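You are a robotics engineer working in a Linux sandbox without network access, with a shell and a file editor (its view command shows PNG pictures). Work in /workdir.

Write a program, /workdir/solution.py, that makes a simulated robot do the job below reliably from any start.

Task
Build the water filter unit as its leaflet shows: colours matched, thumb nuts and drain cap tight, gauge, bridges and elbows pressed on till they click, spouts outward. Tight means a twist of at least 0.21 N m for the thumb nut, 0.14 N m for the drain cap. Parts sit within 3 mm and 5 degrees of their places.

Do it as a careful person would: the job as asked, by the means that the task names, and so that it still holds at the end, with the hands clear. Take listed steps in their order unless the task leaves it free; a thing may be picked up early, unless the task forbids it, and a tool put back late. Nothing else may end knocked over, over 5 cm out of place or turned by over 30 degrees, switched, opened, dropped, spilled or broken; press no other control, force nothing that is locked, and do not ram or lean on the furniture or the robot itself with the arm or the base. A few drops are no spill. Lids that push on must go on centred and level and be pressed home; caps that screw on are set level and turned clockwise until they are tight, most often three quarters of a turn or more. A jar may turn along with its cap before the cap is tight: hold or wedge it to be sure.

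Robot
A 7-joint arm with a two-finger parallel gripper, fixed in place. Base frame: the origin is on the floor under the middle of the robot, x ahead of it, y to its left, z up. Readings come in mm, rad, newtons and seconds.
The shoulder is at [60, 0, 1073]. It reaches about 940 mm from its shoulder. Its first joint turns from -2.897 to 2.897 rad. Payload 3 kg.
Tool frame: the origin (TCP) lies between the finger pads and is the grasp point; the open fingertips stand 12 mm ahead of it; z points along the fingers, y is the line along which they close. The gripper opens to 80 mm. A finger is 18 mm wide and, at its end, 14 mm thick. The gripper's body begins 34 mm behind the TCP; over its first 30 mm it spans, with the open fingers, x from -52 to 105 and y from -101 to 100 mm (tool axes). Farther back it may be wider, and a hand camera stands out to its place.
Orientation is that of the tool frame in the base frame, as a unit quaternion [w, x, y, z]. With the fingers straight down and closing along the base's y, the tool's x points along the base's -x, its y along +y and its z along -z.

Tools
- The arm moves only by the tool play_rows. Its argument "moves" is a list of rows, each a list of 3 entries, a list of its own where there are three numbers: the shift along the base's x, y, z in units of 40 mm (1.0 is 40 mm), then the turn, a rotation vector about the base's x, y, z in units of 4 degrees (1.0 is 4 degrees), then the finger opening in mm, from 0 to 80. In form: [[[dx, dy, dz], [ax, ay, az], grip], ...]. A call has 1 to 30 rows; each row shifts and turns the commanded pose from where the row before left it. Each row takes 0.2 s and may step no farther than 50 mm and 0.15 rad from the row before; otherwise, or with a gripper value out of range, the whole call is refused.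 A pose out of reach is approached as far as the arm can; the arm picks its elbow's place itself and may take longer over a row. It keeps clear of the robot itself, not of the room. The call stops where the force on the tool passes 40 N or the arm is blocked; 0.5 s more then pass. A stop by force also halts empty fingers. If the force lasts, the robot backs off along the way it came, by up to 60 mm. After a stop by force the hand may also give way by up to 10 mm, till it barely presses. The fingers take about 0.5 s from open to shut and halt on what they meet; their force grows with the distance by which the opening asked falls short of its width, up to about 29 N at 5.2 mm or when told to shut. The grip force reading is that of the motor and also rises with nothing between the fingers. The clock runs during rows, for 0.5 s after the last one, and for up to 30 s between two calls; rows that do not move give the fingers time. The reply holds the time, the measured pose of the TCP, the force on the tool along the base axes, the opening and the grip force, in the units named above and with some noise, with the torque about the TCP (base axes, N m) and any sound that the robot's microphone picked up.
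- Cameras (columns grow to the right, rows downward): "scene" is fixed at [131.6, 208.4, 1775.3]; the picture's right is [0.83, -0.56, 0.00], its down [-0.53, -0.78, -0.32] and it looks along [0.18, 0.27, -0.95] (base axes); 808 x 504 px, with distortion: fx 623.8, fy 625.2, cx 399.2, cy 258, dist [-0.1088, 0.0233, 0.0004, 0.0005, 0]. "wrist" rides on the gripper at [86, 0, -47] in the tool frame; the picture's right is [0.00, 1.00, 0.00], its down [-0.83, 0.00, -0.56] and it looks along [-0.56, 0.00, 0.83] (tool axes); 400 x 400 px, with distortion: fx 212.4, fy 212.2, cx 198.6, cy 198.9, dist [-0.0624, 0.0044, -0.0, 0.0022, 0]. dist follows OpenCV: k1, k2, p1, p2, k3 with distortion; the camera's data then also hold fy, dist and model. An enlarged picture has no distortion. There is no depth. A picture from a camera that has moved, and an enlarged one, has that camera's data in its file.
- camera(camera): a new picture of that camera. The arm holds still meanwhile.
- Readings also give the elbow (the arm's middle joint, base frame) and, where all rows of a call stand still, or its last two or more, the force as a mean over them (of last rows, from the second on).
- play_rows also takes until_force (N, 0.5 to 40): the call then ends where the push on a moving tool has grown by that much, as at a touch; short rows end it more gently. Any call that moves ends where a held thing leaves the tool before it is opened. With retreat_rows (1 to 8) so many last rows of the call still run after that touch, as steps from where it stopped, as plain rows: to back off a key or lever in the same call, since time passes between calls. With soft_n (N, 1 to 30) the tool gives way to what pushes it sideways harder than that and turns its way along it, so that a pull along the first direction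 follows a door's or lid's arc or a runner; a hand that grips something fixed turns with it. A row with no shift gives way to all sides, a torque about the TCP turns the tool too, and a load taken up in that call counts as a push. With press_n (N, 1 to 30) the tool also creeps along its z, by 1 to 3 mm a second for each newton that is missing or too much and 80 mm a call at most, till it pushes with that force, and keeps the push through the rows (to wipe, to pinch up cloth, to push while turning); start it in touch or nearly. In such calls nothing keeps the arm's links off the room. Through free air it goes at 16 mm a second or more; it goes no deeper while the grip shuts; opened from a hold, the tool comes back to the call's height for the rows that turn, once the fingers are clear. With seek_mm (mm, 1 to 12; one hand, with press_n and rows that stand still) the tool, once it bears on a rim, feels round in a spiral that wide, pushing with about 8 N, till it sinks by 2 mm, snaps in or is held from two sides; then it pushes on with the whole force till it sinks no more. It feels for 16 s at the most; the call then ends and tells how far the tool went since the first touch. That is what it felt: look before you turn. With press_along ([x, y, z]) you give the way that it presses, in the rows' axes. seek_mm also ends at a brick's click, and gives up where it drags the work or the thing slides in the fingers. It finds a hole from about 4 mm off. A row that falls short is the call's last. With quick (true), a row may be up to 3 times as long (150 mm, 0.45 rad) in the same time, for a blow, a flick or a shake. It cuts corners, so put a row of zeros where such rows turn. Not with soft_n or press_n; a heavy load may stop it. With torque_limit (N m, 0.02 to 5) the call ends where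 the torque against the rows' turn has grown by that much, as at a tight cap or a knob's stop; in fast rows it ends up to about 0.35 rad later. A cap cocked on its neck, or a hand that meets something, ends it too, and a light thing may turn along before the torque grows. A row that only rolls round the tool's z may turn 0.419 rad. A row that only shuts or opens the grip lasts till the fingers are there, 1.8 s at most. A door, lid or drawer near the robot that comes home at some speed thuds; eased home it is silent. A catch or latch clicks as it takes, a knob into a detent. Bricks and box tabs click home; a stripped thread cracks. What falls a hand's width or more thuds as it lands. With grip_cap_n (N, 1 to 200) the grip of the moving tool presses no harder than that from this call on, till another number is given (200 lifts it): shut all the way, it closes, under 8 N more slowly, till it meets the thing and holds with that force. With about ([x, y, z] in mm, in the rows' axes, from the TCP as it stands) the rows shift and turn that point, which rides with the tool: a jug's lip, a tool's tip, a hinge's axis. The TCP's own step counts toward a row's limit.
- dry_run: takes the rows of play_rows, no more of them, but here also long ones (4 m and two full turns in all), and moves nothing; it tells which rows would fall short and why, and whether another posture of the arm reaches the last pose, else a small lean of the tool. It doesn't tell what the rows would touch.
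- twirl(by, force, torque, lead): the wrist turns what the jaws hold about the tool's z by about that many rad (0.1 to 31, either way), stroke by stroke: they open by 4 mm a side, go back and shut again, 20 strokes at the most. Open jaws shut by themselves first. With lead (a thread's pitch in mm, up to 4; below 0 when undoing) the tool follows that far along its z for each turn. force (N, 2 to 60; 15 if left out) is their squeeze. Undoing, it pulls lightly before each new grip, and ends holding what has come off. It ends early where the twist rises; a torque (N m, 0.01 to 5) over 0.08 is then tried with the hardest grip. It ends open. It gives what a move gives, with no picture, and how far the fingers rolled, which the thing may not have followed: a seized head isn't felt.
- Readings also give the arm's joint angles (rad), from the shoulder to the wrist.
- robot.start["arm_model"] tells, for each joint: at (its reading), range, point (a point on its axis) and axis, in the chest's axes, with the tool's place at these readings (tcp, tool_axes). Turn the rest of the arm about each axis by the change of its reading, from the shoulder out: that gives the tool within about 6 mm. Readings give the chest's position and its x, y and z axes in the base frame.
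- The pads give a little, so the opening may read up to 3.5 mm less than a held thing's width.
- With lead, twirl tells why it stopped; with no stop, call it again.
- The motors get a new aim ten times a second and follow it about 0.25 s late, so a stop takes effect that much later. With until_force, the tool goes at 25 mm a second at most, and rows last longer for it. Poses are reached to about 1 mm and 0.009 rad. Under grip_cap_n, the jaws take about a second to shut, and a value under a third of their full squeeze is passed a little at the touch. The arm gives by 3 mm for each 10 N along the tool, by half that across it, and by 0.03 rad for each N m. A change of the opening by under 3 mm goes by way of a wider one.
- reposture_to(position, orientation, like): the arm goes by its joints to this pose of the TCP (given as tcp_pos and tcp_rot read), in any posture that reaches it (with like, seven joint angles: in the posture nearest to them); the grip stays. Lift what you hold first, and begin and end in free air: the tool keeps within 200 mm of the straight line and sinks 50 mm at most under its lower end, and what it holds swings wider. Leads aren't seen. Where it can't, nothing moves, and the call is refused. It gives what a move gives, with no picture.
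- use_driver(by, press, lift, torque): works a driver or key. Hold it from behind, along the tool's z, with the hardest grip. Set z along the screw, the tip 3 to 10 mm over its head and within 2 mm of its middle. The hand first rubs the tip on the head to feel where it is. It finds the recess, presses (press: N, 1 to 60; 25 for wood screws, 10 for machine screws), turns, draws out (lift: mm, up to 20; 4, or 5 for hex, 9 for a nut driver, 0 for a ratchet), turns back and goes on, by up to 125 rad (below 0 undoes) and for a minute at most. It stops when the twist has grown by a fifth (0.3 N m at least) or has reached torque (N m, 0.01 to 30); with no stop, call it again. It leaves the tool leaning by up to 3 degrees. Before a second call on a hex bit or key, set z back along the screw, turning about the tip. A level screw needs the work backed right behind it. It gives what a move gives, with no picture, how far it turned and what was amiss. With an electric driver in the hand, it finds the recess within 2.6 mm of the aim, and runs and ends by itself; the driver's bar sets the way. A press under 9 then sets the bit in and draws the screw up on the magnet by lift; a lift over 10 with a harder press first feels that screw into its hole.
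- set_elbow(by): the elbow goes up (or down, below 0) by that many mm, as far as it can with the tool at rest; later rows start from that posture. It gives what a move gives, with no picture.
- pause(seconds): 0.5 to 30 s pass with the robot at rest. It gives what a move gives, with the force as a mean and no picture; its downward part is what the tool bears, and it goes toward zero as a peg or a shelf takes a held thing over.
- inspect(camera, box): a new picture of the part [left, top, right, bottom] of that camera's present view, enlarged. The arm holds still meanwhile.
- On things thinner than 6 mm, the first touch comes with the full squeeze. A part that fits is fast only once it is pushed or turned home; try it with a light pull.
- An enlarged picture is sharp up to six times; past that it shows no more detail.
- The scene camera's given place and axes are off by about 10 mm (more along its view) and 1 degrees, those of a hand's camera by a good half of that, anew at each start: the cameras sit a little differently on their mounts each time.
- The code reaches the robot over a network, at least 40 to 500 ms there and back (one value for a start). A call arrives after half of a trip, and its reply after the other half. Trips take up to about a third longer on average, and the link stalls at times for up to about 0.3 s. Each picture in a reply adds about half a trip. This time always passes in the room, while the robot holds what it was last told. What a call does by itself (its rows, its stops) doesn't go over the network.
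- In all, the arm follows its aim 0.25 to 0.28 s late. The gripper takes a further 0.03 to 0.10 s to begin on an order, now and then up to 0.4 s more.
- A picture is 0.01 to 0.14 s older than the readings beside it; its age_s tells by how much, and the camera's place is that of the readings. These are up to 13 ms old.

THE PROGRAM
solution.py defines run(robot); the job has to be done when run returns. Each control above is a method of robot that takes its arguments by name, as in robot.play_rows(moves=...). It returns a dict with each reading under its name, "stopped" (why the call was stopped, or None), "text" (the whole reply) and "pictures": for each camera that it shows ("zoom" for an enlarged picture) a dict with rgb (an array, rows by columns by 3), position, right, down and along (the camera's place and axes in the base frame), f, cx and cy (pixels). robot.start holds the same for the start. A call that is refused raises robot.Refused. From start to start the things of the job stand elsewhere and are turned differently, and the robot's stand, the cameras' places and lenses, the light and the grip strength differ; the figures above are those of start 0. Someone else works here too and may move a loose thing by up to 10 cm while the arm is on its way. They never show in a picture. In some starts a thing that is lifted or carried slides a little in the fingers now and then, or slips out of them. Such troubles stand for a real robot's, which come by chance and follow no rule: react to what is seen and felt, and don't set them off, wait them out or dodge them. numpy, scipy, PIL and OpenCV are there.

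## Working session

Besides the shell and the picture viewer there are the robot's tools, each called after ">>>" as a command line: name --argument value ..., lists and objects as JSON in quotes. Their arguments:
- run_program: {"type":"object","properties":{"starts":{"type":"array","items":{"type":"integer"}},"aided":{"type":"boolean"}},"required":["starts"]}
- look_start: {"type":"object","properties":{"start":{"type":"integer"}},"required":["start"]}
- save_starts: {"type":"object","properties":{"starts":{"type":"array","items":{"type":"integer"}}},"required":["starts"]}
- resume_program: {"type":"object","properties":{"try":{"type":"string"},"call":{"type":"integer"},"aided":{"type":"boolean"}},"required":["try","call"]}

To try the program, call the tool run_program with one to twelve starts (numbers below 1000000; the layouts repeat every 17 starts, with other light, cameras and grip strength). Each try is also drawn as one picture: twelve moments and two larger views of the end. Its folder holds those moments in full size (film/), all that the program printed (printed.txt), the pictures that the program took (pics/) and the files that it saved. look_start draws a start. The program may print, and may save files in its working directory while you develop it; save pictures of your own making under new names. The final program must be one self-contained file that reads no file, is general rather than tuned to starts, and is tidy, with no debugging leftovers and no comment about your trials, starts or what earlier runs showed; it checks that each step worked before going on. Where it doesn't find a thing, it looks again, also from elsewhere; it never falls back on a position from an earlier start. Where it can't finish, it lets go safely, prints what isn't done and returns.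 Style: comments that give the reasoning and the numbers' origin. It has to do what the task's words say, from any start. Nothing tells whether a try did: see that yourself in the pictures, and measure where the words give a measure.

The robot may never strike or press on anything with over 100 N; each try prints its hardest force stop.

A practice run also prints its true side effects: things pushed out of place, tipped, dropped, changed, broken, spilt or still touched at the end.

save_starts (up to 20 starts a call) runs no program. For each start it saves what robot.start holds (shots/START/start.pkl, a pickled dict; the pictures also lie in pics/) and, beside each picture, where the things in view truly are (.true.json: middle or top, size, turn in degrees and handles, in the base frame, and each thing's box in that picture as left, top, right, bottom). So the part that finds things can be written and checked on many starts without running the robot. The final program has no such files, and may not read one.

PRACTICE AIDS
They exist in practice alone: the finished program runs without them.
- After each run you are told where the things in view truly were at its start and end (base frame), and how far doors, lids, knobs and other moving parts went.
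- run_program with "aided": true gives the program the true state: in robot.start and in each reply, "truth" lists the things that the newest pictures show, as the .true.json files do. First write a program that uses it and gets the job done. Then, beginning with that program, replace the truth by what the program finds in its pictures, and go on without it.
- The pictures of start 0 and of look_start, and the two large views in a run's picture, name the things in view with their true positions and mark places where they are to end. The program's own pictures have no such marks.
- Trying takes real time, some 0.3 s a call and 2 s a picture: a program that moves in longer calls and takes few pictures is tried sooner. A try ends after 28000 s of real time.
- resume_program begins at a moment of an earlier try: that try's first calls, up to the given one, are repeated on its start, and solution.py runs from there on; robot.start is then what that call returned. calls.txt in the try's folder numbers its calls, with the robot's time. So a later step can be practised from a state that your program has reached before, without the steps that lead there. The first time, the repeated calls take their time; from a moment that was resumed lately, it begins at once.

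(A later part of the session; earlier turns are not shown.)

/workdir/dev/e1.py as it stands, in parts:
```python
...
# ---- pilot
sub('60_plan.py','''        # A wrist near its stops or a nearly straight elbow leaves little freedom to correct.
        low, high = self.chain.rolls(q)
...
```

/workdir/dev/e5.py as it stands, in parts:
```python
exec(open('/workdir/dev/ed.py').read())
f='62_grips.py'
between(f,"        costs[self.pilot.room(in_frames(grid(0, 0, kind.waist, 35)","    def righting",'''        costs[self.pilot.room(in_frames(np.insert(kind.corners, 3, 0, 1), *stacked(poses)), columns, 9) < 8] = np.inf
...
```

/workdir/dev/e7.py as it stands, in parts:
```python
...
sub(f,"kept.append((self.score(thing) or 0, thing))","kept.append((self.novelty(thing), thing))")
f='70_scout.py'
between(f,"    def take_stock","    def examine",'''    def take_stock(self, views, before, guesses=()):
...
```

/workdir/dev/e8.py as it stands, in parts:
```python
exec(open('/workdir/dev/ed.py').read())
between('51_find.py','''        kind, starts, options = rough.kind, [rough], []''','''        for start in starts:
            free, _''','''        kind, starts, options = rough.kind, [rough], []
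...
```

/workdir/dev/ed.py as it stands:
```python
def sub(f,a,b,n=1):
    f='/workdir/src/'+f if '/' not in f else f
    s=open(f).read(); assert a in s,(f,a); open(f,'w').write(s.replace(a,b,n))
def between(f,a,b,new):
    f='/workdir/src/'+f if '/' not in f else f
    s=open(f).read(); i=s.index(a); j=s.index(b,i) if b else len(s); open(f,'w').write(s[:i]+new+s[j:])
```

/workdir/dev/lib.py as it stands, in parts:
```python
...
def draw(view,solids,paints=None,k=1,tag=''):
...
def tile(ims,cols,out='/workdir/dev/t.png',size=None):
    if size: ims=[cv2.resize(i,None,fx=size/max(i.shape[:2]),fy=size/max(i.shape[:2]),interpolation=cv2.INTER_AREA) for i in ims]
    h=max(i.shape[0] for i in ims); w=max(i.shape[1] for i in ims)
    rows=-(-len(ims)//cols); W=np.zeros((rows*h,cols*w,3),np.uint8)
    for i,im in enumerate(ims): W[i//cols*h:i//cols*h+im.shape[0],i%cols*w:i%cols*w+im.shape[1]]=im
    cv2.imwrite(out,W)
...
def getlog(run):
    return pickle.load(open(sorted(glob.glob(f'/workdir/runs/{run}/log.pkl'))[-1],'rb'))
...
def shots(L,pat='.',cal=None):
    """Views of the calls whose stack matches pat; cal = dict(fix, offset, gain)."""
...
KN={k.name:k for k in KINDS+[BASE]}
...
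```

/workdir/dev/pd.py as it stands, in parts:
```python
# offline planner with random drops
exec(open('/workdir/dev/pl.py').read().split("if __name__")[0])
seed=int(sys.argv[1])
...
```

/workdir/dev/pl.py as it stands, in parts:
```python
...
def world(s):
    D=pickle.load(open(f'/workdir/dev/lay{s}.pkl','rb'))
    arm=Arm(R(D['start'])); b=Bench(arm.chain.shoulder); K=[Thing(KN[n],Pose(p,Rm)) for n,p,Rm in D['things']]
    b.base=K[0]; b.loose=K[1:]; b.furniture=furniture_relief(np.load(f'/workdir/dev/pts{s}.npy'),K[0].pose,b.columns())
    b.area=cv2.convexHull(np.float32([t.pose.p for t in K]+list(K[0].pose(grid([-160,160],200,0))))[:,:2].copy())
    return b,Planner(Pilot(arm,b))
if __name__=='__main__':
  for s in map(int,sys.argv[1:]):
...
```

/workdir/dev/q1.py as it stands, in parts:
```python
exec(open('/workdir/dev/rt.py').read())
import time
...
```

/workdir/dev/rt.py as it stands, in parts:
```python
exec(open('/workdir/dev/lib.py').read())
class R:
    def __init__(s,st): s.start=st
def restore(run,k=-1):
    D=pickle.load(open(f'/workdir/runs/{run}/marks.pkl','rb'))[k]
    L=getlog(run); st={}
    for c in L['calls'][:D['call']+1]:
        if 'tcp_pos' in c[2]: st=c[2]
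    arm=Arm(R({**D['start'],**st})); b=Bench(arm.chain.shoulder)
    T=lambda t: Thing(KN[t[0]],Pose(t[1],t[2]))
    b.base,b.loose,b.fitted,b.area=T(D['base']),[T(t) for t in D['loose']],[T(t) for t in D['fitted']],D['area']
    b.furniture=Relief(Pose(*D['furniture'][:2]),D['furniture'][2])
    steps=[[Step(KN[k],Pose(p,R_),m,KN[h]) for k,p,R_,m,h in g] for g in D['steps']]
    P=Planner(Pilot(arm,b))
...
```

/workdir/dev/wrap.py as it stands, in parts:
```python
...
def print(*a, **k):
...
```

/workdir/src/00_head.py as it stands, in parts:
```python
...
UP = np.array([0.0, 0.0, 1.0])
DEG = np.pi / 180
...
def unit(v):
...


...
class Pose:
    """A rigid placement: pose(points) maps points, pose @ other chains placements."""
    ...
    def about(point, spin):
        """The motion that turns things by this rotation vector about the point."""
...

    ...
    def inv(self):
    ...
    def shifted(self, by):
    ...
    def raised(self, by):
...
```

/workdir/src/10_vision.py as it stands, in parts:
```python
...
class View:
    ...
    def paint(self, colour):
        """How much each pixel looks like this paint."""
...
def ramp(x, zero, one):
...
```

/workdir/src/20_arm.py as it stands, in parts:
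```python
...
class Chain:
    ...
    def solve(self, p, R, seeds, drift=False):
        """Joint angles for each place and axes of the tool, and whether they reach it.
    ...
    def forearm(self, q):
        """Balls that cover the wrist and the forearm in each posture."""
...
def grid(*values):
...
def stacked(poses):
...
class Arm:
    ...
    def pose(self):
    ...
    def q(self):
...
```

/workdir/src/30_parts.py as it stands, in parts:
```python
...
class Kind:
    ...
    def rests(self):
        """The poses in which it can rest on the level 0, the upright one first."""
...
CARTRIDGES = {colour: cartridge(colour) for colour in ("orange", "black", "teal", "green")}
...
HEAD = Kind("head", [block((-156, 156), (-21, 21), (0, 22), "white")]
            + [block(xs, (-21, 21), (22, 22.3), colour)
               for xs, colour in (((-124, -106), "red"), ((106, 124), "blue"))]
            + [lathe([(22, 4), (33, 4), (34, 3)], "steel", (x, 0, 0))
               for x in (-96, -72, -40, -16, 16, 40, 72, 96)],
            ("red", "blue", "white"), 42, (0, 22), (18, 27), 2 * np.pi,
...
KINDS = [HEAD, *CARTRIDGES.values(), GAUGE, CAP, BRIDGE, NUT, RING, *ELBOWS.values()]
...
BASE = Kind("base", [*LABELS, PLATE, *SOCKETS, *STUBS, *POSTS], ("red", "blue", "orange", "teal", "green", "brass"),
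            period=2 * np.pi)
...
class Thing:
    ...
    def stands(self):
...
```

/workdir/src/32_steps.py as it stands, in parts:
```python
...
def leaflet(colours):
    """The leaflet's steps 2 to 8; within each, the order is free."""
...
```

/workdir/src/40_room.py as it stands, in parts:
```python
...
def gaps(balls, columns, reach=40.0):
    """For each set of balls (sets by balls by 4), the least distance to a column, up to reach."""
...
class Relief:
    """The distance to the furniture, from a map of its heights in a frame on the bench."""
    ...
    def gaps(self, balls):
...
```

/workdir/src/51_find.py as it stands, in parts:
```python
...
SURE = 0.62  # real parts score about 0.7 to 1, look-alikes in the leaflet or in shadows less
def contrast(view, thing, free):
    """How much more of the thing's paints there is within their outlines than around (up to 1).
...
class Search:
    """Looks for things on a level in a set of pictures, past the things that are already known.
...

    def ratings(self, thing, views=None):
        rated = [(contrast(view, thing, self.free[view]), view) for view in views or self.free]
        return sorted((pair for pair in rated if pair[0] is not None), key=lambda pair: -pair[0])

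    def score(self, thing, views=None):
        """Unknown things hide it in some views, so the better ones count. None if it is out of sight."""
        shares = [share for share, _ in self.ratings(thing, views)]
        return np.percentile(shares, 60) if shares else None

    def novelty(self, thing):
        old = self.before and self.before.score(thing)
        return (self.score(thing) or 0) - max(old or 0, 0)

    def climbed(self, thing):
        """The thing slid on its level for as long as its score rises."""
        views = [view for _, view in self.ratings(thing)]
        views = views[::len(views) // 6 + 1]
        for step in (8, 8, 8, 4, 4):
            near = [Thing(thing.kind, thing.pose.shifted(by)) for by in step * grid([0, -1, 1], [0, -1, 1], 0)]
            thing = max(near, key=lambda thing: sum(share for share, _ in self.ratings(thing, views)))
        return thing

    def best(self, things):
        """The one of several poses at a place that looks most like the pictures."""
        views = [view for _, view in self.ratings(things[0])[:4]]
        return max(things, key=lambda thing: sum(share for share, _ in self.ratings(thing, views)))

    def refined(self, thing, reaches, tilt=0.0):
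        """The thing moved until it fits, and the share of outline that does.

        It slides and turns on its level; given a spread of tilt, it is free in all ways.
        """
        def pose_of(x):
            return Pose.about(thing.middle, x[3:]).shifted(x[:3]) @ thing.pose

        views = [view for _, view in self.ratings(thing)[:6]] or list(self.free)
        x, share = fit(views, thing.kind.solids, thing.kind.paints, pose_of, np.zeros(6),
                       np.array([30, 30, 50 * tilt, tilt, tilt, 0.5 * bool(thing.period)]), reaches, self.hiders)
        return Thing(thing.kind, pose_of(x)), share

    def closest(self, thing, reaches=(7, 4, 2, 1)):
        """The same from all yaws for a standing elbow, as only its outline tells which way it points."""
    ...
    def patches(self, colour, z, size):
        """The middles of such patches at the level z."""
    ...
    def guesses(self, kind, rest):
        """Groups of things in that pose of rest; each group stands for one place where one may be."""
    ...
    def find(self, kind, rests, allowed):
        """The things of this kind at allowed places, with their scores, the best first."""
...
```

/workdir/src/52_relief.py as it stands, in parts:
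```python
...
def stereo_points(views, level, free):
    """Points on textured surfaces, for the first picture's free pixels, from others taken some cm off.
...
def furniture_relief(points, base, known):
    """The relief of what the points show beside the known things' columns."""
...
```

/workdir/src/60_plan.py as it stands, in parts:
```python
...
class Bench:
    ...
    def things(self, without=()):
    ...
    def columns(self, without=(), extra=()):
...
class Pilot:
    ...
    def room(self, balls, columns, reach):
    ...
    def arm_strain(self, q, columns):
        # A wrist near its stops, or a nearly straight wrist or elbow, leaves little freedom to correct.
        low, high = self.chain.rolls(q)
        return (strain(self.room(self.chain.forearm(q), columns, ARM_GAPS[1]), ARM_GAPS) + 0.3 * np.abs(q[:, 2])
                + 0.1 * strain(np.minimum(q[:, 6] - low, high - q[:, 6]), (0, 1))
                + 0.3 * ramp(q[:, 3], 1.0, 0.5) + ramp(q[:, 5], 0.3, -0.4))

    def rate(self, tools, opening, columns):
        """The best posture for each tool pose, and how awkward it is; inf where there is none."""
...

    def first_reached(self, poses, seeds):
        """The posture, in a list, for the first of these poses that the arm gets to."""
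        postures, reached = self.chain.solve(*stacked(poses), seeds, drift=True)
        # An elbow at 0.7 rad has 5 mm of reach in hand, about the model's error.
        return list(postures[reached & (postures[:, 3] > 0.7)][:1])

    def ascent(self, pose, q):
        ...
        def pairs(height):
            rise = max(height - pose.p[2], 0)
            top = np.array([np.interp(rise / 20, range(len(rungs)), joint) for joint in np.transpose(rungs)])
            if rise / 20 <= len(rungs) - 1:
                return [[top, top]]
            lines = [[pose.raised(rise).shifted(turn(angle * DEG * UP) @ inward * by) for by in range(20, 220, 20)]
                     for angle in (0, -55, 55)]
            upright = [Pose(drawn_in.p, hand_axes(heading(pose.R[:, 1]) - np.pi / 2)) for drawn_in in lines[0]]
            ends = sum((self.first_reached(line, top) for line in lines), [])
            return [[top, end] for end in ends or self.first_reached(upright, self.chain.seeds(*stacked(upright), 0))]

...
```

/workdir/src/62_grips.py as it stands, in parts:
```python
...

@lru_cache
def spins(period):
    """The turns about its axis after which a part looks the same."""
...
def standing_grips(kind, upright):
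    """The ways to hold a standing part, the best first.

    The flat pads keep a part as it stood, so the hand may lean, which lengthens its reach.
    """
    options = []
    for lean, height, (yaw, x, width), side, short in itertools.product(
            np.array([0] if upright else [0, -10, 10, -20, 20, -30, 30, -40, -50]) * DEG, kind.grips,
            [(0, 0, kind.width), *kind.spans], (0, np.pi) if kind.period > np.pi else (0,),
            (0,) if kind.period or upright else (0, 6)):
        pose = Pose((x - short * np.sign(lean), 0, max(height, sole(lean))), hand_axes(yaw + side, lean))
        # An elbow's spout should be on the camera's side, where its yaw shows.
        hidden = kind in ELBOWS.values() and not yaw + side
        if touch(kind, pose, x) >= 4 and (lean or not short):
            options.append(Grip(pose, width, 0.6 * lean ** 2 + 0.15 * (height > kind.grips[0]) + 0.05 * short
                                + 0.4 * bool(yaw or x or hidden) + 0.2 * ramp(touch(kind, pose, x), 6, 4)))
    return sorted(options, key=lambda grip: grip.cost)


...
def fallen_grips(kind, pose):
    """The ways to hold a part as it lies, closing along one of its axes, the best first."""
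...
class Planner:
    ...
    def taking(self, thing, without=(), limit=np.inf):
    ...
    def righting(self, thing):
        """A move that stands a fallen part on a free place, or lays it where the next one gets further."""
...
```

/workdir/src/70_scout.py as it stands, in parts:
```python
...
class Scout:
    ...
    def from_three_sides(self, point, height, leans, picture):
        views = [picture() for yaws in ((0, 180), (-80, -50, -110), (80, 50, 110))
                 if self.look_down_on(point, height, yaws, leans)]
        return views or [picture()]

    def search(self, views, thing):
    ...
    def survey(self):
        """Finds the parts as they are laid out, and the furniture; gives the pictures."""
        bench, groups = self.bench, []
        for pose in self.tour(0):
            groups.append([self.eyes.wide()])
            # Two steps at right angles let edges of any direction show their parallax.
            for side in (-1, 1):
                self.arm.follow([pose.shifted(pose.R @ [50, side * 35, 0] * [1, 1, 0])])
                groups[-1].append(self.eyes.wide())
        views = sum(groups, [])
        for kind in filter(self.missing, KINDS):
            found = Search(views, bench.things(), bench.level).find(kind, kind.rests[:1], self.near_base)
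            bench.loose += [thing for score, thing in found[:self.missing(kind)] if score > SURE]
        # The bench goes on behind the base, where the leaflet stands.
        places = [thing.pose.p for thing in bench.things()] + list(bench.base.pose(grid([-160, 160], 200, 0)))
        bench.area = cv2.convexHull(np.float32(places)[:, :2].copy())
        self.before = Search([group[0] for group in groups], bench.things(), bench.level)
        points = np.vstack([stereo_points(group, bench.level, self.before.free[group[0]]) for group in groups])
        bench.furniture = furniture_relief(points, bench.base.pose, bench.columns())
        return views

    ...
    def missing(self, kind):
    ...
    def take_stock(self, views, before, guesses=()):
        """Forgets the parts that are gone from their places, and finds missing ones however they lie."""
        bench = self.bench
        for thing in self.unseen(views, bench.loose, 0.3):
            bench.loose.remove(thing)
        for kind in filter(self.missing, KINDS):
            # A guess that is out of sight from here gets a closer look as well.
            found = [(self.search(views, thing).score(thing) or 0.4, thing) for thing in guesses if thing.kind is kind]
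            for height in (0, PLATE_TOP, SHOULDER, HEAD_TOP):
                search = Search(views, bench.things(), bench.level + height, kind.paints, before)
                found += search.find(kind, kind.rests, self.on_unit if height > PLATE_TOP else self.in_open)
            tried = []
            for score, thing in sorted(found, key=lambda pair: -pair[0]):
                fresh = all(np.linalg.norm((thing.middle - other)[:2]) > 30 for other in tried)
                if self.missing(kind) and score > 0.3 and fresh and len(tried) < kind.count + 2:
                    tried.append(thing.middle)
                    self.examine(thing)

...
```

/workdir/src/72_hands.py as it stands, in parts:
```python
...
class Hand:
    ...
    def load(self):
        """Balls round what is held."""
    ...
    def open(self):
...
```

```bash
cd /workdir && export OMP_NUM_THREADS=1 && cat > dev/e9.py <<'E'
exec(open('/workdir/dev/ed.py').read())
between('60_plan.py','    def first_reached','        @lru_cache\n        def pairs','''    def first_reached(self, poses, seeds, bend=0.7):
        """The posture, in a list, for the first of these poses that the arm gets to with its elbow so bent.

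        An elbow at 0.7 rad has 5 mm of reach in hand, about the model's error.
        """
        postures, reached = self.chain.solve(*stacked(poses), seeds, drift=True)
        clear = gaps(self.chain.forearm(postures), self.bench.trunk) > 9
        return list(postures[reached & clear & (postures[:, 3] > bend)][:1])

    def ascent(self, pose, q):
        """A function that gives, for a height, pairs of postures: one straight over the pose, one at that height.

        Where the arm can't rise that far, the second is drawn in toward the shoulder, aslant or out, or set upright.
        """
        rungs, inward, bend = [q], unit((self.chain.shoulder - pose.p) * [1, 1, 0]), min(0.7, q[3] - 0.04)
        while len(rungs) < 28 and (higher := self.first_reached([pose.raised(20 * len(rungs))], rungs[-1], bend)):
            rungs += higher

''')
sub('60_plan.py','for angle in (0, -55, 55)]','for angle in (0, -55, 55, 180)]')
sub('60_plan.py','+ 0.3 * ramp(q[:, 3], 1.0, 0.5) + ramp','+ 0.3 * ramp(q[:, 3], 1.0, 0.5) + 0.5 * ramp(q[:, 3], 0.75, 0.5) + ramp')
sub('62_grips.py','-30, 30, -40, -50]) * DEG','-30, 30, -40, 40, -50]) * DEG')
E
python3 dev/e9.py; (python3 dev/q1.py 031_start10 325 | grep -v '^[0-9]* \[' > dev/a.txt & python3 dev/q1.py 031_start26 197 x| grep -v '^[0-9]* \[' ;  python3 dev/q1.py 031_start11 1390 x| grep -v '^[0-9]* \['; wait; cat dev/a.txt) | cut -c1-150
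```

```text
26s black cartridge 0.0 True
tool [246.41 110.15 121.71] [857.01 268.02 861.25] 15.000000063992161 [ 0.32  1.14  0.    0.88  0.07  0.87 -3.39] arm [ 0.7   0.42 -0.02  2.43  0.01  
127 1 3 | low -2 [22, -22, 40] | low -2 [22, -23, 40] | low -2 [22, -23, 40] 
167 1 3 | low 48 [40, -23, 40] | low 48 [40, -22, 40] | low 48 [40, -22, 40] 
207 1 3 | low 88 [40, -23, 40] | low 88 [40, -22, 40] | low 88 [40, -22, 40] 
247 1 3 | low 128 [40, -8, 40] | low 128 [40, -6, 40] | low 128 [40, -8, 40] 
287 1 3 | low 168 [40, 21, 40] | low 168 [40, 21, 40] | low 168 [40, 21, 40] 
327 1 3 | low 206 [40, 40, 40] | low 206 [40, 40, 40] | low 206 [40, 40, 40] 
367 1 3 | low 246 [40, 40, 40] | low 246 [40, 40, 40] | low 246 [40, 40, 40] 
407 1 3 | low 286 [40, 40, 40] | low 286 [40, 40, 40] | low 286 [40, 40, 40] 
447 1 3 | low 326 [40, 40, 40] | low 326 [40, 40, 40] | low 326 [40, 40, 40] 
487 1 2 | low 365 [40, 40, 40] | low 366 [40, 40, 40] 
527 1 2 | low 405 [40, 40, 40] | low 404 [40, 40, 40] 
top of straight rise [246.39 110.12 281.7 ]
3s blue elbow 1.4927090649144414 False
tool [ 100.17 -215.     24.33] [240.48 271.38 764.48] 55.000000024554 [ 1.35  0.37  0.    2.76 -1.79  0.96 -0.01] arm [ 1.42  0.52  0.01  1.62 -0.    
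26 1 2 | low -2 [40, 11, 0] | low -2 [40, -11, 13] 
66 1 2 | low 48 [40, 11, 0] | low 48 [40, -2, 13] 
106 1 2 | low 88 [40, 11, 0] | low 88 [40, 12, 13] 
146 1 2 | low 128 [40, 11, 0] | low 128 [40, 15, 13] 
186 1 2 | low 168 [40, 11, 0] | low 163 [40, 15, 13] 
226 1 2 | low 200 [40, 17, 0] | low 199 [40, 14, 9] 
266 1 2 | low 240 [40, 12, -2] | low 240 [40, 17, 8] 
306 1 2 | low 280 [40, 17, -1] | low 280 [40, 10, 2] 
346 1 2 | low 320 [40, 12, -6] | low 320 [40, 18, 0] 
386 1 4 | low 360 [40, 26, -1] | low 360 [40, 38, 2] | low 360 [40, 22, -3] | low 360 [40, 40, 6] 
426 1 4 | low 400 [40, 40, 5] | low 400 [40, 40, 8] | low 400 [40, 40, 4] | low 400 [40, 40, 11] 
466 1 4 | low 440 [40, 40, 11] | low 440 [40, 40, 13] | low 440 [40, 40, 10] | low 440 [40, 40, 15] 
506 1 4 | low 480 [40, 40, 15] | low 480 [40, 40, 15] | low 480 [40, 40, 15] | low 480 [40, 40, 15] 
top of straight rise [ 100.17 -215.     84.33]
19s teal cartridge 1.5301288868841967 False
tool [218.74 253.13 124.  ] [922.82 248.64 863.72] 40.00000001060528 [ 0.56  1.43 -0.8   0.69  1.41  0.7  -0.89] arm [ 0.24  0.3  -0.04  2.51  0.56  0
53 1 1 | low 38 [12, -11, 26] 
93 1 1 | low 79 [35, -10, 26] 
133 1 1 | low 120 [40, -2, 26] 
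173 1 1 | low 153 [40, 26, 26] 
213 1 1 | low 179 [40, 37, 40] 
253 1 1 | low 219 [40, 40, 40] 
293 1 1 | low 259 [40, 40, 40] 
333 1 1 | low 299 [40, 40, 40] 
373 1 3 | low 339 [40, 40, 40] | low 339 [40, 40, 40] | low 339 [40, 40, 40] 
413 1 3 | low 379 [40, 40, 40] | low 379 [40, 40, 40] | low 379 [40, 40, 40] 
453 1 3 | low 419 [40, 40, 40] | low 419 [40, 40, 40] | low 419 [40, 40, 40] 
493 1 3 | low 459 [40, 40, 40] | low 459 [40, 40, 40] | low 459 [40, 40, 40] 
533 1 3 | low 495 [40, 40, 40] | low 499 [40, 40, 40] | low 499 [40, 40, 40] 
top of straight rise [218.73 253.1  343.99]
```

```bash
cd /workdir && export OMP_NUM_THREADS=1 && cat > dev/q4.py <<'E'
exec(open('/workdir/dev/lib.py').read())
L=getlog(sys.argv[1]); cal=L['survey']; B=Pose(*cal['base']); Bi=B.inv()
V=[v for v in shots(L,'survey',cal)]; print(len(V))
first=[Thing(KN[t[0]],Pose(t[1],t[2])) for t in L['first']]; kind=CARTRIDGES['black']
known=[t for t in first if t.kind in (BASE,HEAD,CARTRIDGES['orange'])]
S=Search(V,known,B.p[2]); true=Thing(kind,Pose((296,285,B.p[2])))
print([(round(s,2),v.i) for s,v in S.ratings(true)], S.score(true))
print(Bi(S.patches('black',B.p[2]+72,44)).round())
for s,t in S.find(kind,kind.rests[:1],lambda p:np.linalg.norm(p-B.p)<560): print(round(s,2),Bi(t.middle).round())
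ims=[]
for s,v in S.ratings(true)[::2]:
    ims+=[draw(v,true.solids,kind.paints,1,'%.2f'%s),cv2.cvtColor((v.paint('black')*255).astype(np.uint8),cv2.COLOR_GRAY2BGR)]
tile(ims,6,size=260)
E
python3 dev/q4.py 031_start10
```

```text
24
[(np.float64(0.99), 91), (np.float64(0.98), 49), (np.float64(0.96), 55), (np.float64(0.96), 94), (np.float64(0.94), 52), (np.float64(0.93), 58), (np.float64(0.93), 67), (np.float64(0.73), 37), (np.float64(0.72), 34), (np.float64(0.7), 46), (np.float64(0.6), 40), (np.float64(0.28), 43)] 0.9356626512674623
[[-192. -413.   72.]
 [ -78. -468.   72.]
 [-229. -314.   72.]
 [-261. -262.   72.]
 [-234. -169.   72.]
 [-390.   65.   72.]
 [  15. -307.   72.]
 [-394.  125.   72.]
 [-488.  266.   72.]
 [-142.   19.   72.]
 [-190.  199.   72.]
 [-251.  287.   72.]
 [-145.  281.   72.]
 [-307.  438.   72.]
 [  15.  181.   72.]
 [-221.  418.   72.]
 [ 315.    1.   72.]
 [ 164.  148.   72.]
 [ 321.   51.   72.]
 [ -45.  442.   72.]
 [-192.  606.   72.]
 [ -64.  516.   72.]
 [ 581.  -83.   72.]
 [  75.  443.   72.]
 [ 584.  -44.   72.]]
0.57 [-229. -172.   74.]
0.32 [-169. -426.   74.]
0.28 [-411.  121.   74.]
0.24 [345.  70.  74.]
0.23 [-243. -324.   74.]
0.21 [  2. 190.  74.]
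0.11 [197. 189.  74.]
0.07 [-408.   67.   74.]
```

View /workdir/dev/t.png

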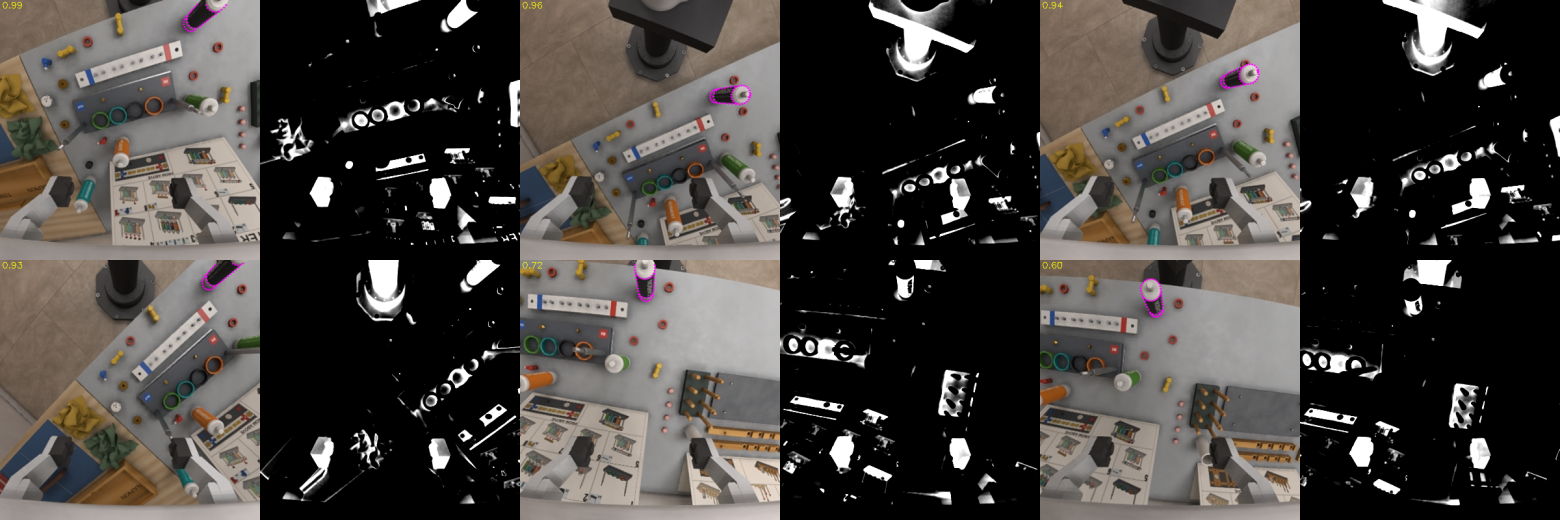

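```bash
cd /workdir && export OMP_NUM_THREADS=1 && cat >> dev/q4.py <<'E'
for g in S.guesses(kind,kind.rests[0]):
    if np.linalg.norm(g[0].middle-true.middle)<30:
        t=S.best(g); c=S.climbed(t); r,sh=S.closest(c,(7,5,3))
        for x in (g[0],t,c,r): print(Bi(x.middle).round(1),round(S.score(x),2),[round(s,2) for s,v in S.ratings(x)])
        print(sh,Bi(true.middle))
E
python3 dev/q4.py 031_start10 | tail -5 | sed 's/np.float64//g'
```

```text
[-234.3 -169.3   74.3] 0.63 [(0.82), (0.79), (0.72), (0.72), (0.67), (0.62), (0.54), (0.5), (0.47), (0.35), (0.31), (0.22), (0.0)]
[-234.3 -169.3   74.3] 0.63 [(0.82), (0.79), (0.72), (0.72), (0.67), (0.62), (0.54), (0.5), (0.47), (0.35), (0.31), (0.22), (0.0)]
[-228.7 -169.2   74.3] 0.51 [(0.81), (0.77), (0.67), (0.56), (0.55), (0.5), (0.45), (0.42), (0.4), (0.28), (0.15), (0.14), (0.0)]
[-229.  -171.7   74.3] 0.57 [(0.84), (0.82), (0.74), (0.69), (0.6), (0.56), (0.47), (0.44), (0.24), (0.24), (0.2), (0.17), (0.0)]
0.49828178694158076 [-243.96 -170.82   74.35]
```

```bash
cd /workdir && export OMP_NUM_THREADS=1 && (python3 dev/fd.py 0 1 2 3 4 5 6 7 8 > dev/fd_old_a.txt & python3 dev/fd.py 9 10 11 12 13 14 15 16 > dev/fd_old_b.txt; wait) ; cat > dev/e10.py <<'E'
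exec(open('/workdir/dev/ed.py').read())
between('51_find.py','    def ratings(self','    def refined(self','''    def ratings(self, thing, views=None):
        """The contrast of the thing in each view that has it in sight, the best first."""
        rated = {view: contrast(view, thing, self.free[view]) for view in views or self.free}
        return dict(sorted((pair for pair in rated.items() if pair[1] is not None), key=lambda pair: -pair[1]))

    def score(self, thing):
        """Unknown things hide it in some views, so the better ones count. None if it is out of sight."""
        shares = list(self.ratings(thing).values())
        return np.percentile(shares, 60) if shares else None

    def novelty(self, thing):
        old = self.before and self.before.score(thing)
        return (self.score(thing) or 0) - max(old or 0, 0)

    def best(self, things, views=None):
        """The one of several poses at a place that looks most like the pictures."""
        # A view that loses sight of a pose says nothing for or against it.
        firsts = dict(list(self.ratings(things[0], views).items())[:len(views or range(4))])
        return max(things, key=lambda thing: sum({**firsts, **self.ratings(thing, firsts)}.values()))

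    def climbed(self, thing):
        """The thing slid on its level for as long as its score rises."""
        views = list(self.ratings(thing))
        for step in (8, 8, 8, 4, 4):
            near = [Thing(thing.kind, thing.pose.shifted(by)) for by in step * grid([0, -1, 1], [0, -1, 1], 0)]
            thing = self.best(near, views[::len(views) // 6 + 1])
        return thing

''')
sub('51_find.py','views = [view for _, view in self.ratings(thing)[:6]] or list(self.free)','views = list(self.ratings(thing))[:6] or list(self.free)')
sub('51_find.py','''        firsts = dict(list(self.ratings(things[0], views).items())[:len(views or range(4))])
''','''        firsts = self.ratings(things[0], views or list(self.ratings(things[0]))[:4])
''')
between('70_scout.py','        views = sum(groups, [])','        return views\n','''        views, doubtful = sum(groups, []), []
        for kind in filter(self.missing, KINDS):
            found = Search(views, bench.things(), bench.level).find(kind, kind.rests[:1], self.near_base)
            for score, thing in found[:self.missing(kind)]:
                (bench.loose if score > SURE else doubtful).append(thing)
        free = Search(views, bench.things(), bench.level).free
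        points = np.vstack([stereo_points(group, bench.level, free[group[0]]) for group in groups])
        # A doubtful part counts as furniture till a close look has shown what it is.
        if doubtful:
            bench.furniture = furniture_relief(points, bench.base.pose, bench.columns())
            self.take_stock(views, None, doubtful)
        bench.furniture = furniture_relief(points, bench.base.pose, bench.columns())
        # The bench goes on behind the base, where the leaflet stands.
        places = [thing.pose.p for thing in bench.things()] + list(bench.base.pose(grid([-160, 160], 200, 0)))
        bench.area = cv2.convexHull(np.float32(places)[:, :2].copy())
        self.before = Search([group[0] for group in groups], bench.things(), bench.level)
''')
sub('70_scout.py','''            # A guess that is out of sight from here gets a closer look as well.
            found = [(self.search(views, thing).score(thing) or 0.4, thing) for thing in guesses if thing.kind is kind]
''','''            # A guess gets a closer look even if it is out of sight from here, or scores badly.
            found = [(max(self.search(views, thing).score(thing) or 0, 0.4), thing)
                     for thing in guesses if thing.kind is kind]
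''')
E
python3 dev/e10.py; grep -n "ratings" src/*.py dev/wrap.py | wc -l; (python3 dev/fd.py 0 1 2 3 4 5 6 7 8 > dev/a.txt & python3 dev/fd.py 9 10 11 12 13 14 15 16 > dev/b.txt; wait); cat dev/fd_old_a.txt dev/fd_old_b.txt | cut -c1-230; echo; cat dev/a.txt dev/b.txt | cut -c1-230
```

```text
6
Still running in the background as job /tmp/bash_jobs.1000/56e62382f260 (pid 10945).
```

```bash
cat /tmp/bash_jobs.1000/56e62382f260/stdout /tmp/bash_jobs.1000/56e62382f260/stderr
```

```text
6
0; 53s; bridge 0.86[-74,145]; red elbow 0.91[103,-203]; blue elbow 0.89[171,-210]
1; 42s; bridge 0.89[-2,-164]; red elbow 0.92[93,-173]; blue elbow 0.86[196,-105]
2; 41s; red elbow 0.94[191,-186]; blue elbow 0.87[4,-179]
3; 45s; bridge 0.92[125,-204]; red elbow 0.92[3,-215]; blue elbow 0.90[200,-19]
4; 50s; bridge 0.86[-183,-182]; red elbow 0.93[220,-127]; blue elbow 0.82[163,143]
5; 51s; bridge 0.92[49,-204]; red elbow 0.97[220,-36]; blue elbow 0.91[149,-224]
6; 59s; bridge 0.79[-42,-172]; seal ring 0.68(2.1,0°); red elbow 0.92[200,-75]; blue elbow 0.88[187,45]
7; 53s; bridge 0.78[-236,-162]; red elbow 0.85[201,12]; blue elbow 0.83[201,76]
8; 49s; blue elbow 0.85[116,-196]
9; 54s; bridge 0.92[254,-150]; red elbow 0.88[-40,-224]; blue elbow 0.89[254,-86]
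10; 52s; red elbow 0.89(4.5,3°); blue elbow 0.84[187,-188]
11; 51s; bridge 0.82[-73,-180]; red elbow 0.93[192,-222]; blue elbow 0.91[225,-29]
12; 52s; bridge 0.92[180,-133]; red elbow 0.90[181,-231]; blue elbow 0.86[28,121]
13; 58s; red elbow 0.93[191,-175]; blue elbow 0.90[266,-109]
14; 62s; black cartridge 0.68(0.7,0°); seal ring |0.60[255,-56]; blue elbow 0.82[228,-17]
15; 53s; bridge 0.92[283,-208]; red elbow 0.91[218,-212]; blue elbow 0.88[245,94]
16; 49s; bridge 0.91[91,-196]; red elbow 0.92[145,-188]; blue elbow 0.85[278,5]

0; 52s; bridge 0.86[-74,145]; red elbow 0.91[103,-203]; blue elbow 0.89[171,-210]
1; 41s; bridge 0.89[-2,-164]; red elbow 0.92[93,-173]; blue elbow 0.86[196,-105]
2; 54s; red elbow 0.94[191,-186]; blue elbow 0.87[4,-179]
3; 51s; bridge 0.92[125,-204]; red elbow 0.92[3,-215]; blue elbow 0.90[200,-19]
4; 61s; bridge 0.86[-183,-182]; red elbow 0.93[220,-127]; blue elbow 0.82[163,143]
5; 59s; bridge 0.92[49,-204]; red elbow 0.97[220,-36]; blue elbow 0.91[149,-224]
6; 69s; bridge 0.79[-42,-172]; seal ring 0.68(2.1,0°); red elbow 0.92[200,-75]; blue elbow 0.88[187,45]
7; 68s; bridge 0.78[-236,-162]; red elbow 0.85[201,12]; blue elbow 0.83[201,76]
8; 62s; blue elbow 0.85[116,-196]
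9; 53s; bridge 0.92[254,-150]; red elbow 0.88[-40,-224]; blue elbow 0.89[254,-86]
10; 48s; red elbow 0.89(4.5,3°); blue elbow 0.84[187,-188]
11; 58s; bridge 0.82[-73,-180]; red elbow 0.93[192,-222]; blue elbow 0.91[225,-29]
12; 61s; bridge 0.92[180,-133]; red elbow 0.90[181,-231]; blue elbow 0.86[28,121]
13; 67s; red elbow 0.93[191,-175]; blue elbow 0.90[266,-109]
14; 74s; black cartridge 0.68(0.6,0°); seal ring |0.60[255,-56]; blue elbow 0.82[228,-17]
15; 69s; bridge 0.92[283,-208]; red elbow 0.91[218,-212]; blue elbow 0.88[245,94]
16; 66s; bridge 0.91[91,-196]; red elbow 0.92[145,-188]; blue elbow 0.85[278,5]
```

```bash
cd /workdir && export OMP_NUM_THREADS=1 && python3 dev/q4.py 031_start10 2>&1 | sed -n '/^0\./p' | head -2; cat > dev/q5.py <<'E'
exec(open('/workdir/dev/lib.py').read())
ims=[]
for run,spans in (('031_start18',[(745,757)]),('031_start11',[(146,156),(422,433),(520,531)])):
    L=getlog(run); V=shots(L,'examine',L['survey'])
    for a,b in spans: ims+=[draw(v,[],['red'],1,str(v.i)) for v in V if a<=v.i<=b]
tile(ims,6,size=300)
E
python3 dev/q5.py
```

```text
(no output)
```

View /workdir/dev/t.png

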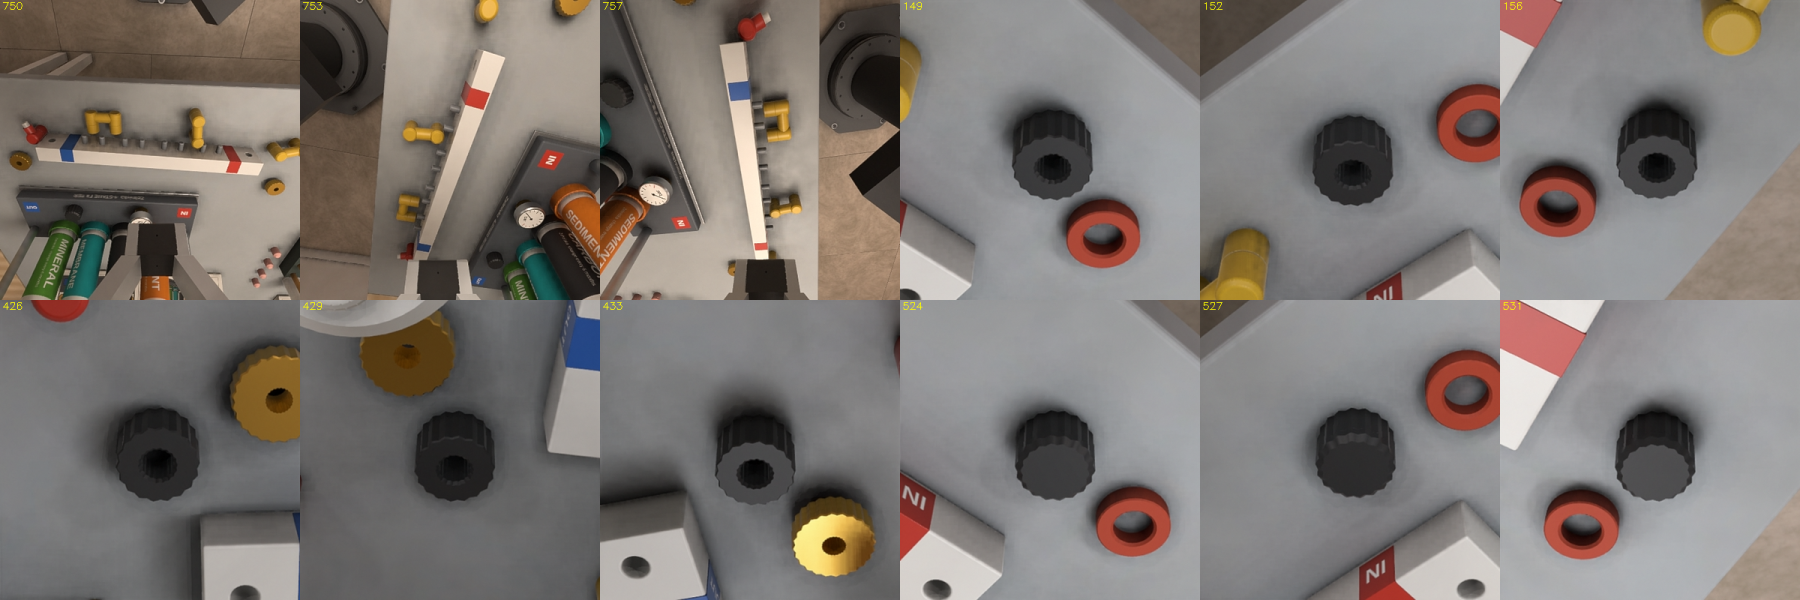

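```bash
cd /workdir && export OMP_NUM_THREADS=1 && cat > dev/sk.py <<'E'
# stuck cases: loads them as (name, bench, planner, steps)
exec(open('/workdir/dev/pl.py').read().split("if __name__")[0])
exec(open('/workdir/dev/rt.py').read().split('\n',1)[1])
def case(name):
    if name.startswith('stuck'):
        b,P=world(int(re.findall(r'\d+',name)[0])); loose,fitted,left=pickle.load(open(f'/workdir/dev/{name}.pkl','rb'))
        T=lambda t:Thing(KN[t[0]],Pose(t[1],t[2])); b.loose,b.fitted=[T(t) for t in loose],[T(t) for t in fitted]
        steps=[]
        for g in leaflet(list(CARTRIDGES)):
            g=[s for s in g if not any(t.kind is s.kind and np.linalg.norm(t.pose.p-b.base.pose(s.seat.p))<5 for t in b.fitted)]
            if g: steps.append(g)
        return b,P,steps
    run,_,k=name.partition(':'); D,b,P,steps=restore(run,int(k or -1)); return b,P,steps
def plan_view(b,P,tag,extra=()):
    Bi=b.base.pose.inv(); k=.55; px=lambda p:np.int32((Bi(p)[...,:2]*[1,-1]+[460,380])*k)
    tops=b.furniture.tops; im=np.full((int(700*k),int(900*k),3),235,np.uint8); F=b.furniture.frame
    for i,j in zip(*np.nonzero(tops)):
        x,y=Relief.EDGES[[i,j]]; cv2.fillConvexPoly(im,px(F(np.array([[x,y,0],[x+12,y,0],[x+12,y+12,0],[x,y+12,0]]))),(int(200-tops[i,j]*.6),)*3)
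    cv2.polylines(im,[px(np.insert(b.area[:,0],2,b.level,1))],True,(200,150,150))
    C=dict(red=(0,0,220),orange=(0,130,255),brass=(40,150,200),yellow=(0,210,230),green=(0,160,0),teal=(150,150,0),blue=(220,60,0),black=(0,0,0),white=(255,255,255))
    for s in sorted([s for t in b.things() for s in t.solids],key=lambda s:s.points[:,2].max()): cv2.fillConvexPoly(im,cv2.convexHull(px(s.points)),C.get(s.colour,(120,120,120) if s.colour!='post' else (255,0,255)))
    for r in (300,600,700,800): cv2.circle(im,tuple(map(int,px(P.pilot.chain.shoulder))),int(r*k),(180,180,120))
    for a,c in extra: cv2.arrowedLine(im,tuple(map(int,px(a))),tuple(map(int,px(c))),(255,0,255),2)
    cv2.putText(im,tag,(3,14),0,.5,(0,0,0),1); return im
CASES=['stuck5_0','stuck7_0','stuck12_0','stuck13_0','stuck15_0','030_start6','030_start13','031_start22']
if __name__=='__main__':
    ims=[]
    for name in CASES:
        b,P,steps=case(name); Bi=b.base.pose.inv()
        print(name,[(t.kind.name,Bi(t.middle).round(),round(P.taking(t).cost,1),P.righting(t).cost) for t in b.loose if not t.stands],flush=True); ims.append(plan_view(b,P,name))
    tile(ims,3)
E
python3 dev/sk.py
```

```text
stuck5_0 [('green cartridge', array([-93., 123.,  22.]), inf, inf)]
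stuck7_0 [('green cartridge', array([-199.,  138.,   22.]), inf, inf), ('teal cartridge', array([273., 221.,  22.]), inf, inf)]
stuck12_0 [('blue elbow', array([17., 81., 15.]), inf, inf)]
stuck13_0 [('orange cartridge', array([143., 138.,  22.]), inf, inf)]
stuck15_0 [('blue elbow', array([252., 106.,   8.]), inf, inf)]
030_start6 [('orange cartridge', array([113., 111.,  22.]), inf, inf)]
030_start13 [('orange cartridge', array([167., 123.,  22.]), inf, inf)]
031_start22 [('green cartridge', array([-324.,  231.,   22.]), inf, inf)]
```

View /workdir/dev/t.png

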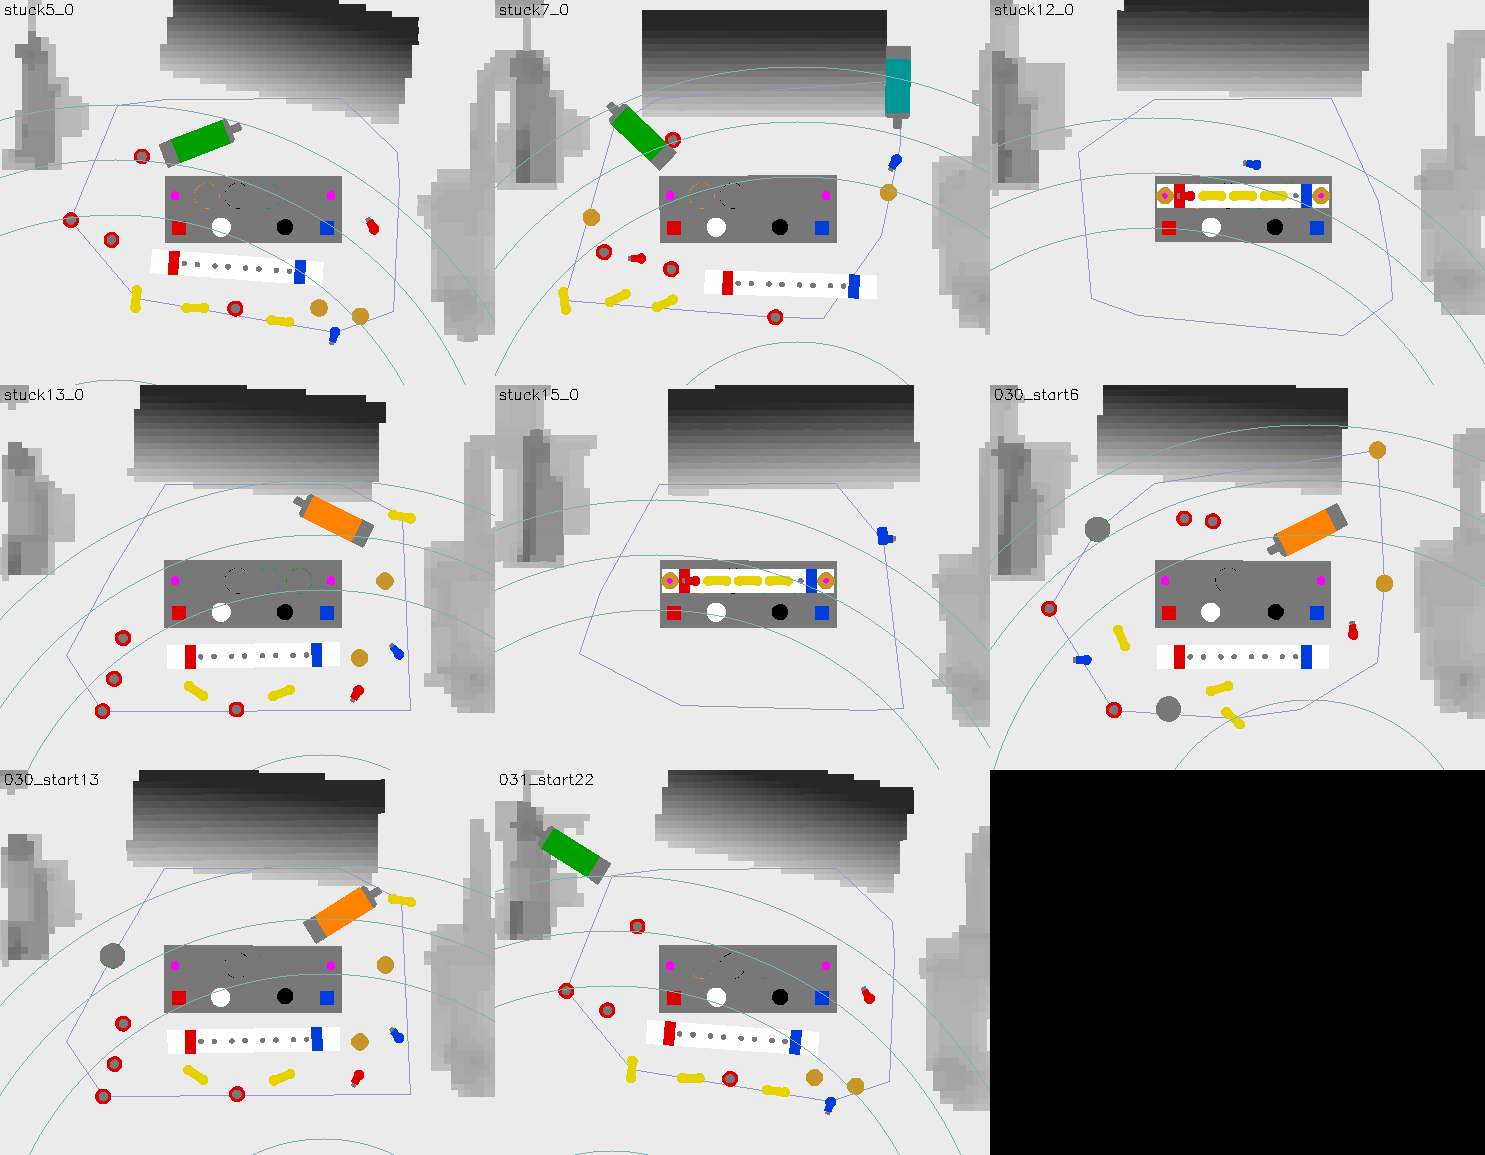

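```bash
cd /workdir && export OMP_NUM_THREADS=1 && cat > dev/q6.py <<'E'
exec(open('/workdir/dev/sk.py').read().split("if __name__")[0].replace('"if __name__"','"if __na"+"me__"')) if 0 else None
src=open('/workdir/dev/sk.py').read(); exec(src[:src.rindex("if __name__")])
for name in sys.argv[1:]:
    b,P,steps=case(name); Bi=b.base.pose.inv()
    for t in b.loose:
        if t.stands: continue
        for fixed in (0,1):
            cols=b.columns(b.loose if fixed else [t]); G=fallen_grips(t.kind,t.pose); out=[]
            for skew,roll in [(s,0) for s in (0,-18,18,-35,35)]+[(s,r) for s in (0,-35,35) for r in (-20,20)]:
                tools=[]
                for g in G:
                    tool=t.pose@g.pose
                    if roll: tool=Pose.about(t.middle,t.pose.R[:,2]*roll*DEG)@tool; tool=tool.raised(7)
                    tools.append(Pose.about(tool.p,skew*DEG*UP)@tool)
                q,c=P.pilot.rate(tools,80 if skew else 60,cols); i=c.argmin()
                if c[i]<np.inf:
                    sw=Pose.about(tools[i].p,skew*DEG*UP)(t.corners)
                    out.append('(%d,%d) %.1f L%d room %d'%(skew,roll,c[i],180.5-tools[i].tilt/DEG,P.pilot.room(np.insert(sw,3,0,1)[None],cols,20)[0]))
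            print(name,t.kind.name,'fixed only' if fixed else 'all',len(G),*out,sep='; ',flush=True)
E
python3 dev/q6.py stuck5_0 stuck7_0 stuck13_0 030_start6 030_start13 031_start22 stuck12_0 stuck15_0
```

```text
stuck5_0; green cartridge; all; 28; (35,0) 1.8 L0 room -23; (35,-20) 0.5 L20 room -4; (35,20) 1.9 L22 room -23
stuck5_0; green cartridge; fixed only; 28; (35,0) 1.8 L0 room -23; (35,-20) 0.5 L20 room -4; (35,20) 1.9 L22 room -23
stuck7_0; green cartridge; all; 28; (0,-20) 0.3 L22 room 3; (-35,-20) 0.2 L20 room 0; (35,-20) 0.1 L25 room 0
stuck7_0; green cartridge; fixed only; 28; (0,-20) 0.3 L22 room 10; (-35,-20) 0.2 L20 room 0; (35,-20) 0.1 L25 room 8
stuck7_0; teal cartridge; all; 28; (18,0) 0.9 L20 room 0; (35,0) 0.0 L20 room 0; (0,-20) 0.0 L22 room 5; (35,-20) 0.0 L28 room 0; (35,20) 0.3 L28 room 0
stuck7_0; teal cartridge; fixed only; 28; (18,0) 0.2 L25 room 0; (35,0) 0.0 L20 room 0; (0,-20) 0.0 L28 room 5; (35,-20) 0.0 L28 room 0; (35,20) 0.3 L28 room 0
stuck13_0; orange cartridge; all; 28
stuck13_0; orange cartridge; fixed only; 28; (-35,20) 0.9 L22 room 0
030_start6; orange cartridge; all; 28; (18,0) 0.7 L0 room -7; (35,0) 0.5 L0 room -11; (35,-20) 1.9 L20 room -12; (35,20) 0.3 L20 room -10
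030_start6; orange cartridge; fixed only; 28; (18,0) 0.7 L0 room -7; (35,0) 0.5 L0 room -11; (35,-20) 1.9 L20 room -12; (35,20) 0.3 L20 room -10
030_start13; orange cartridge; all; 28; (0,20) 0.9 L20 room 5; (35,-20) 1.0 L20 room -8; (35,20) 1.2 L20 room -17
030_start13; orange cartridge; fixed only; 28; (0,20) 0.9 L20 room 5; (35,-20) 1.0 L20 room -8; (35,20) 0.2 L20 room -17
031_start22; green cartridge; all; 28
031_start22; green cartridge; fixed only; 28
stuck12_0; blue elbow; all; 160
stuck12_0; blue elbow; fixed only; 160
stuck15_0; blue elbow; all; 144; (18,0) 2.1 L45 room 20
stuck15_0; blue elbow; fixed only; 144; (18,0) 2.1 L45 room 20
```

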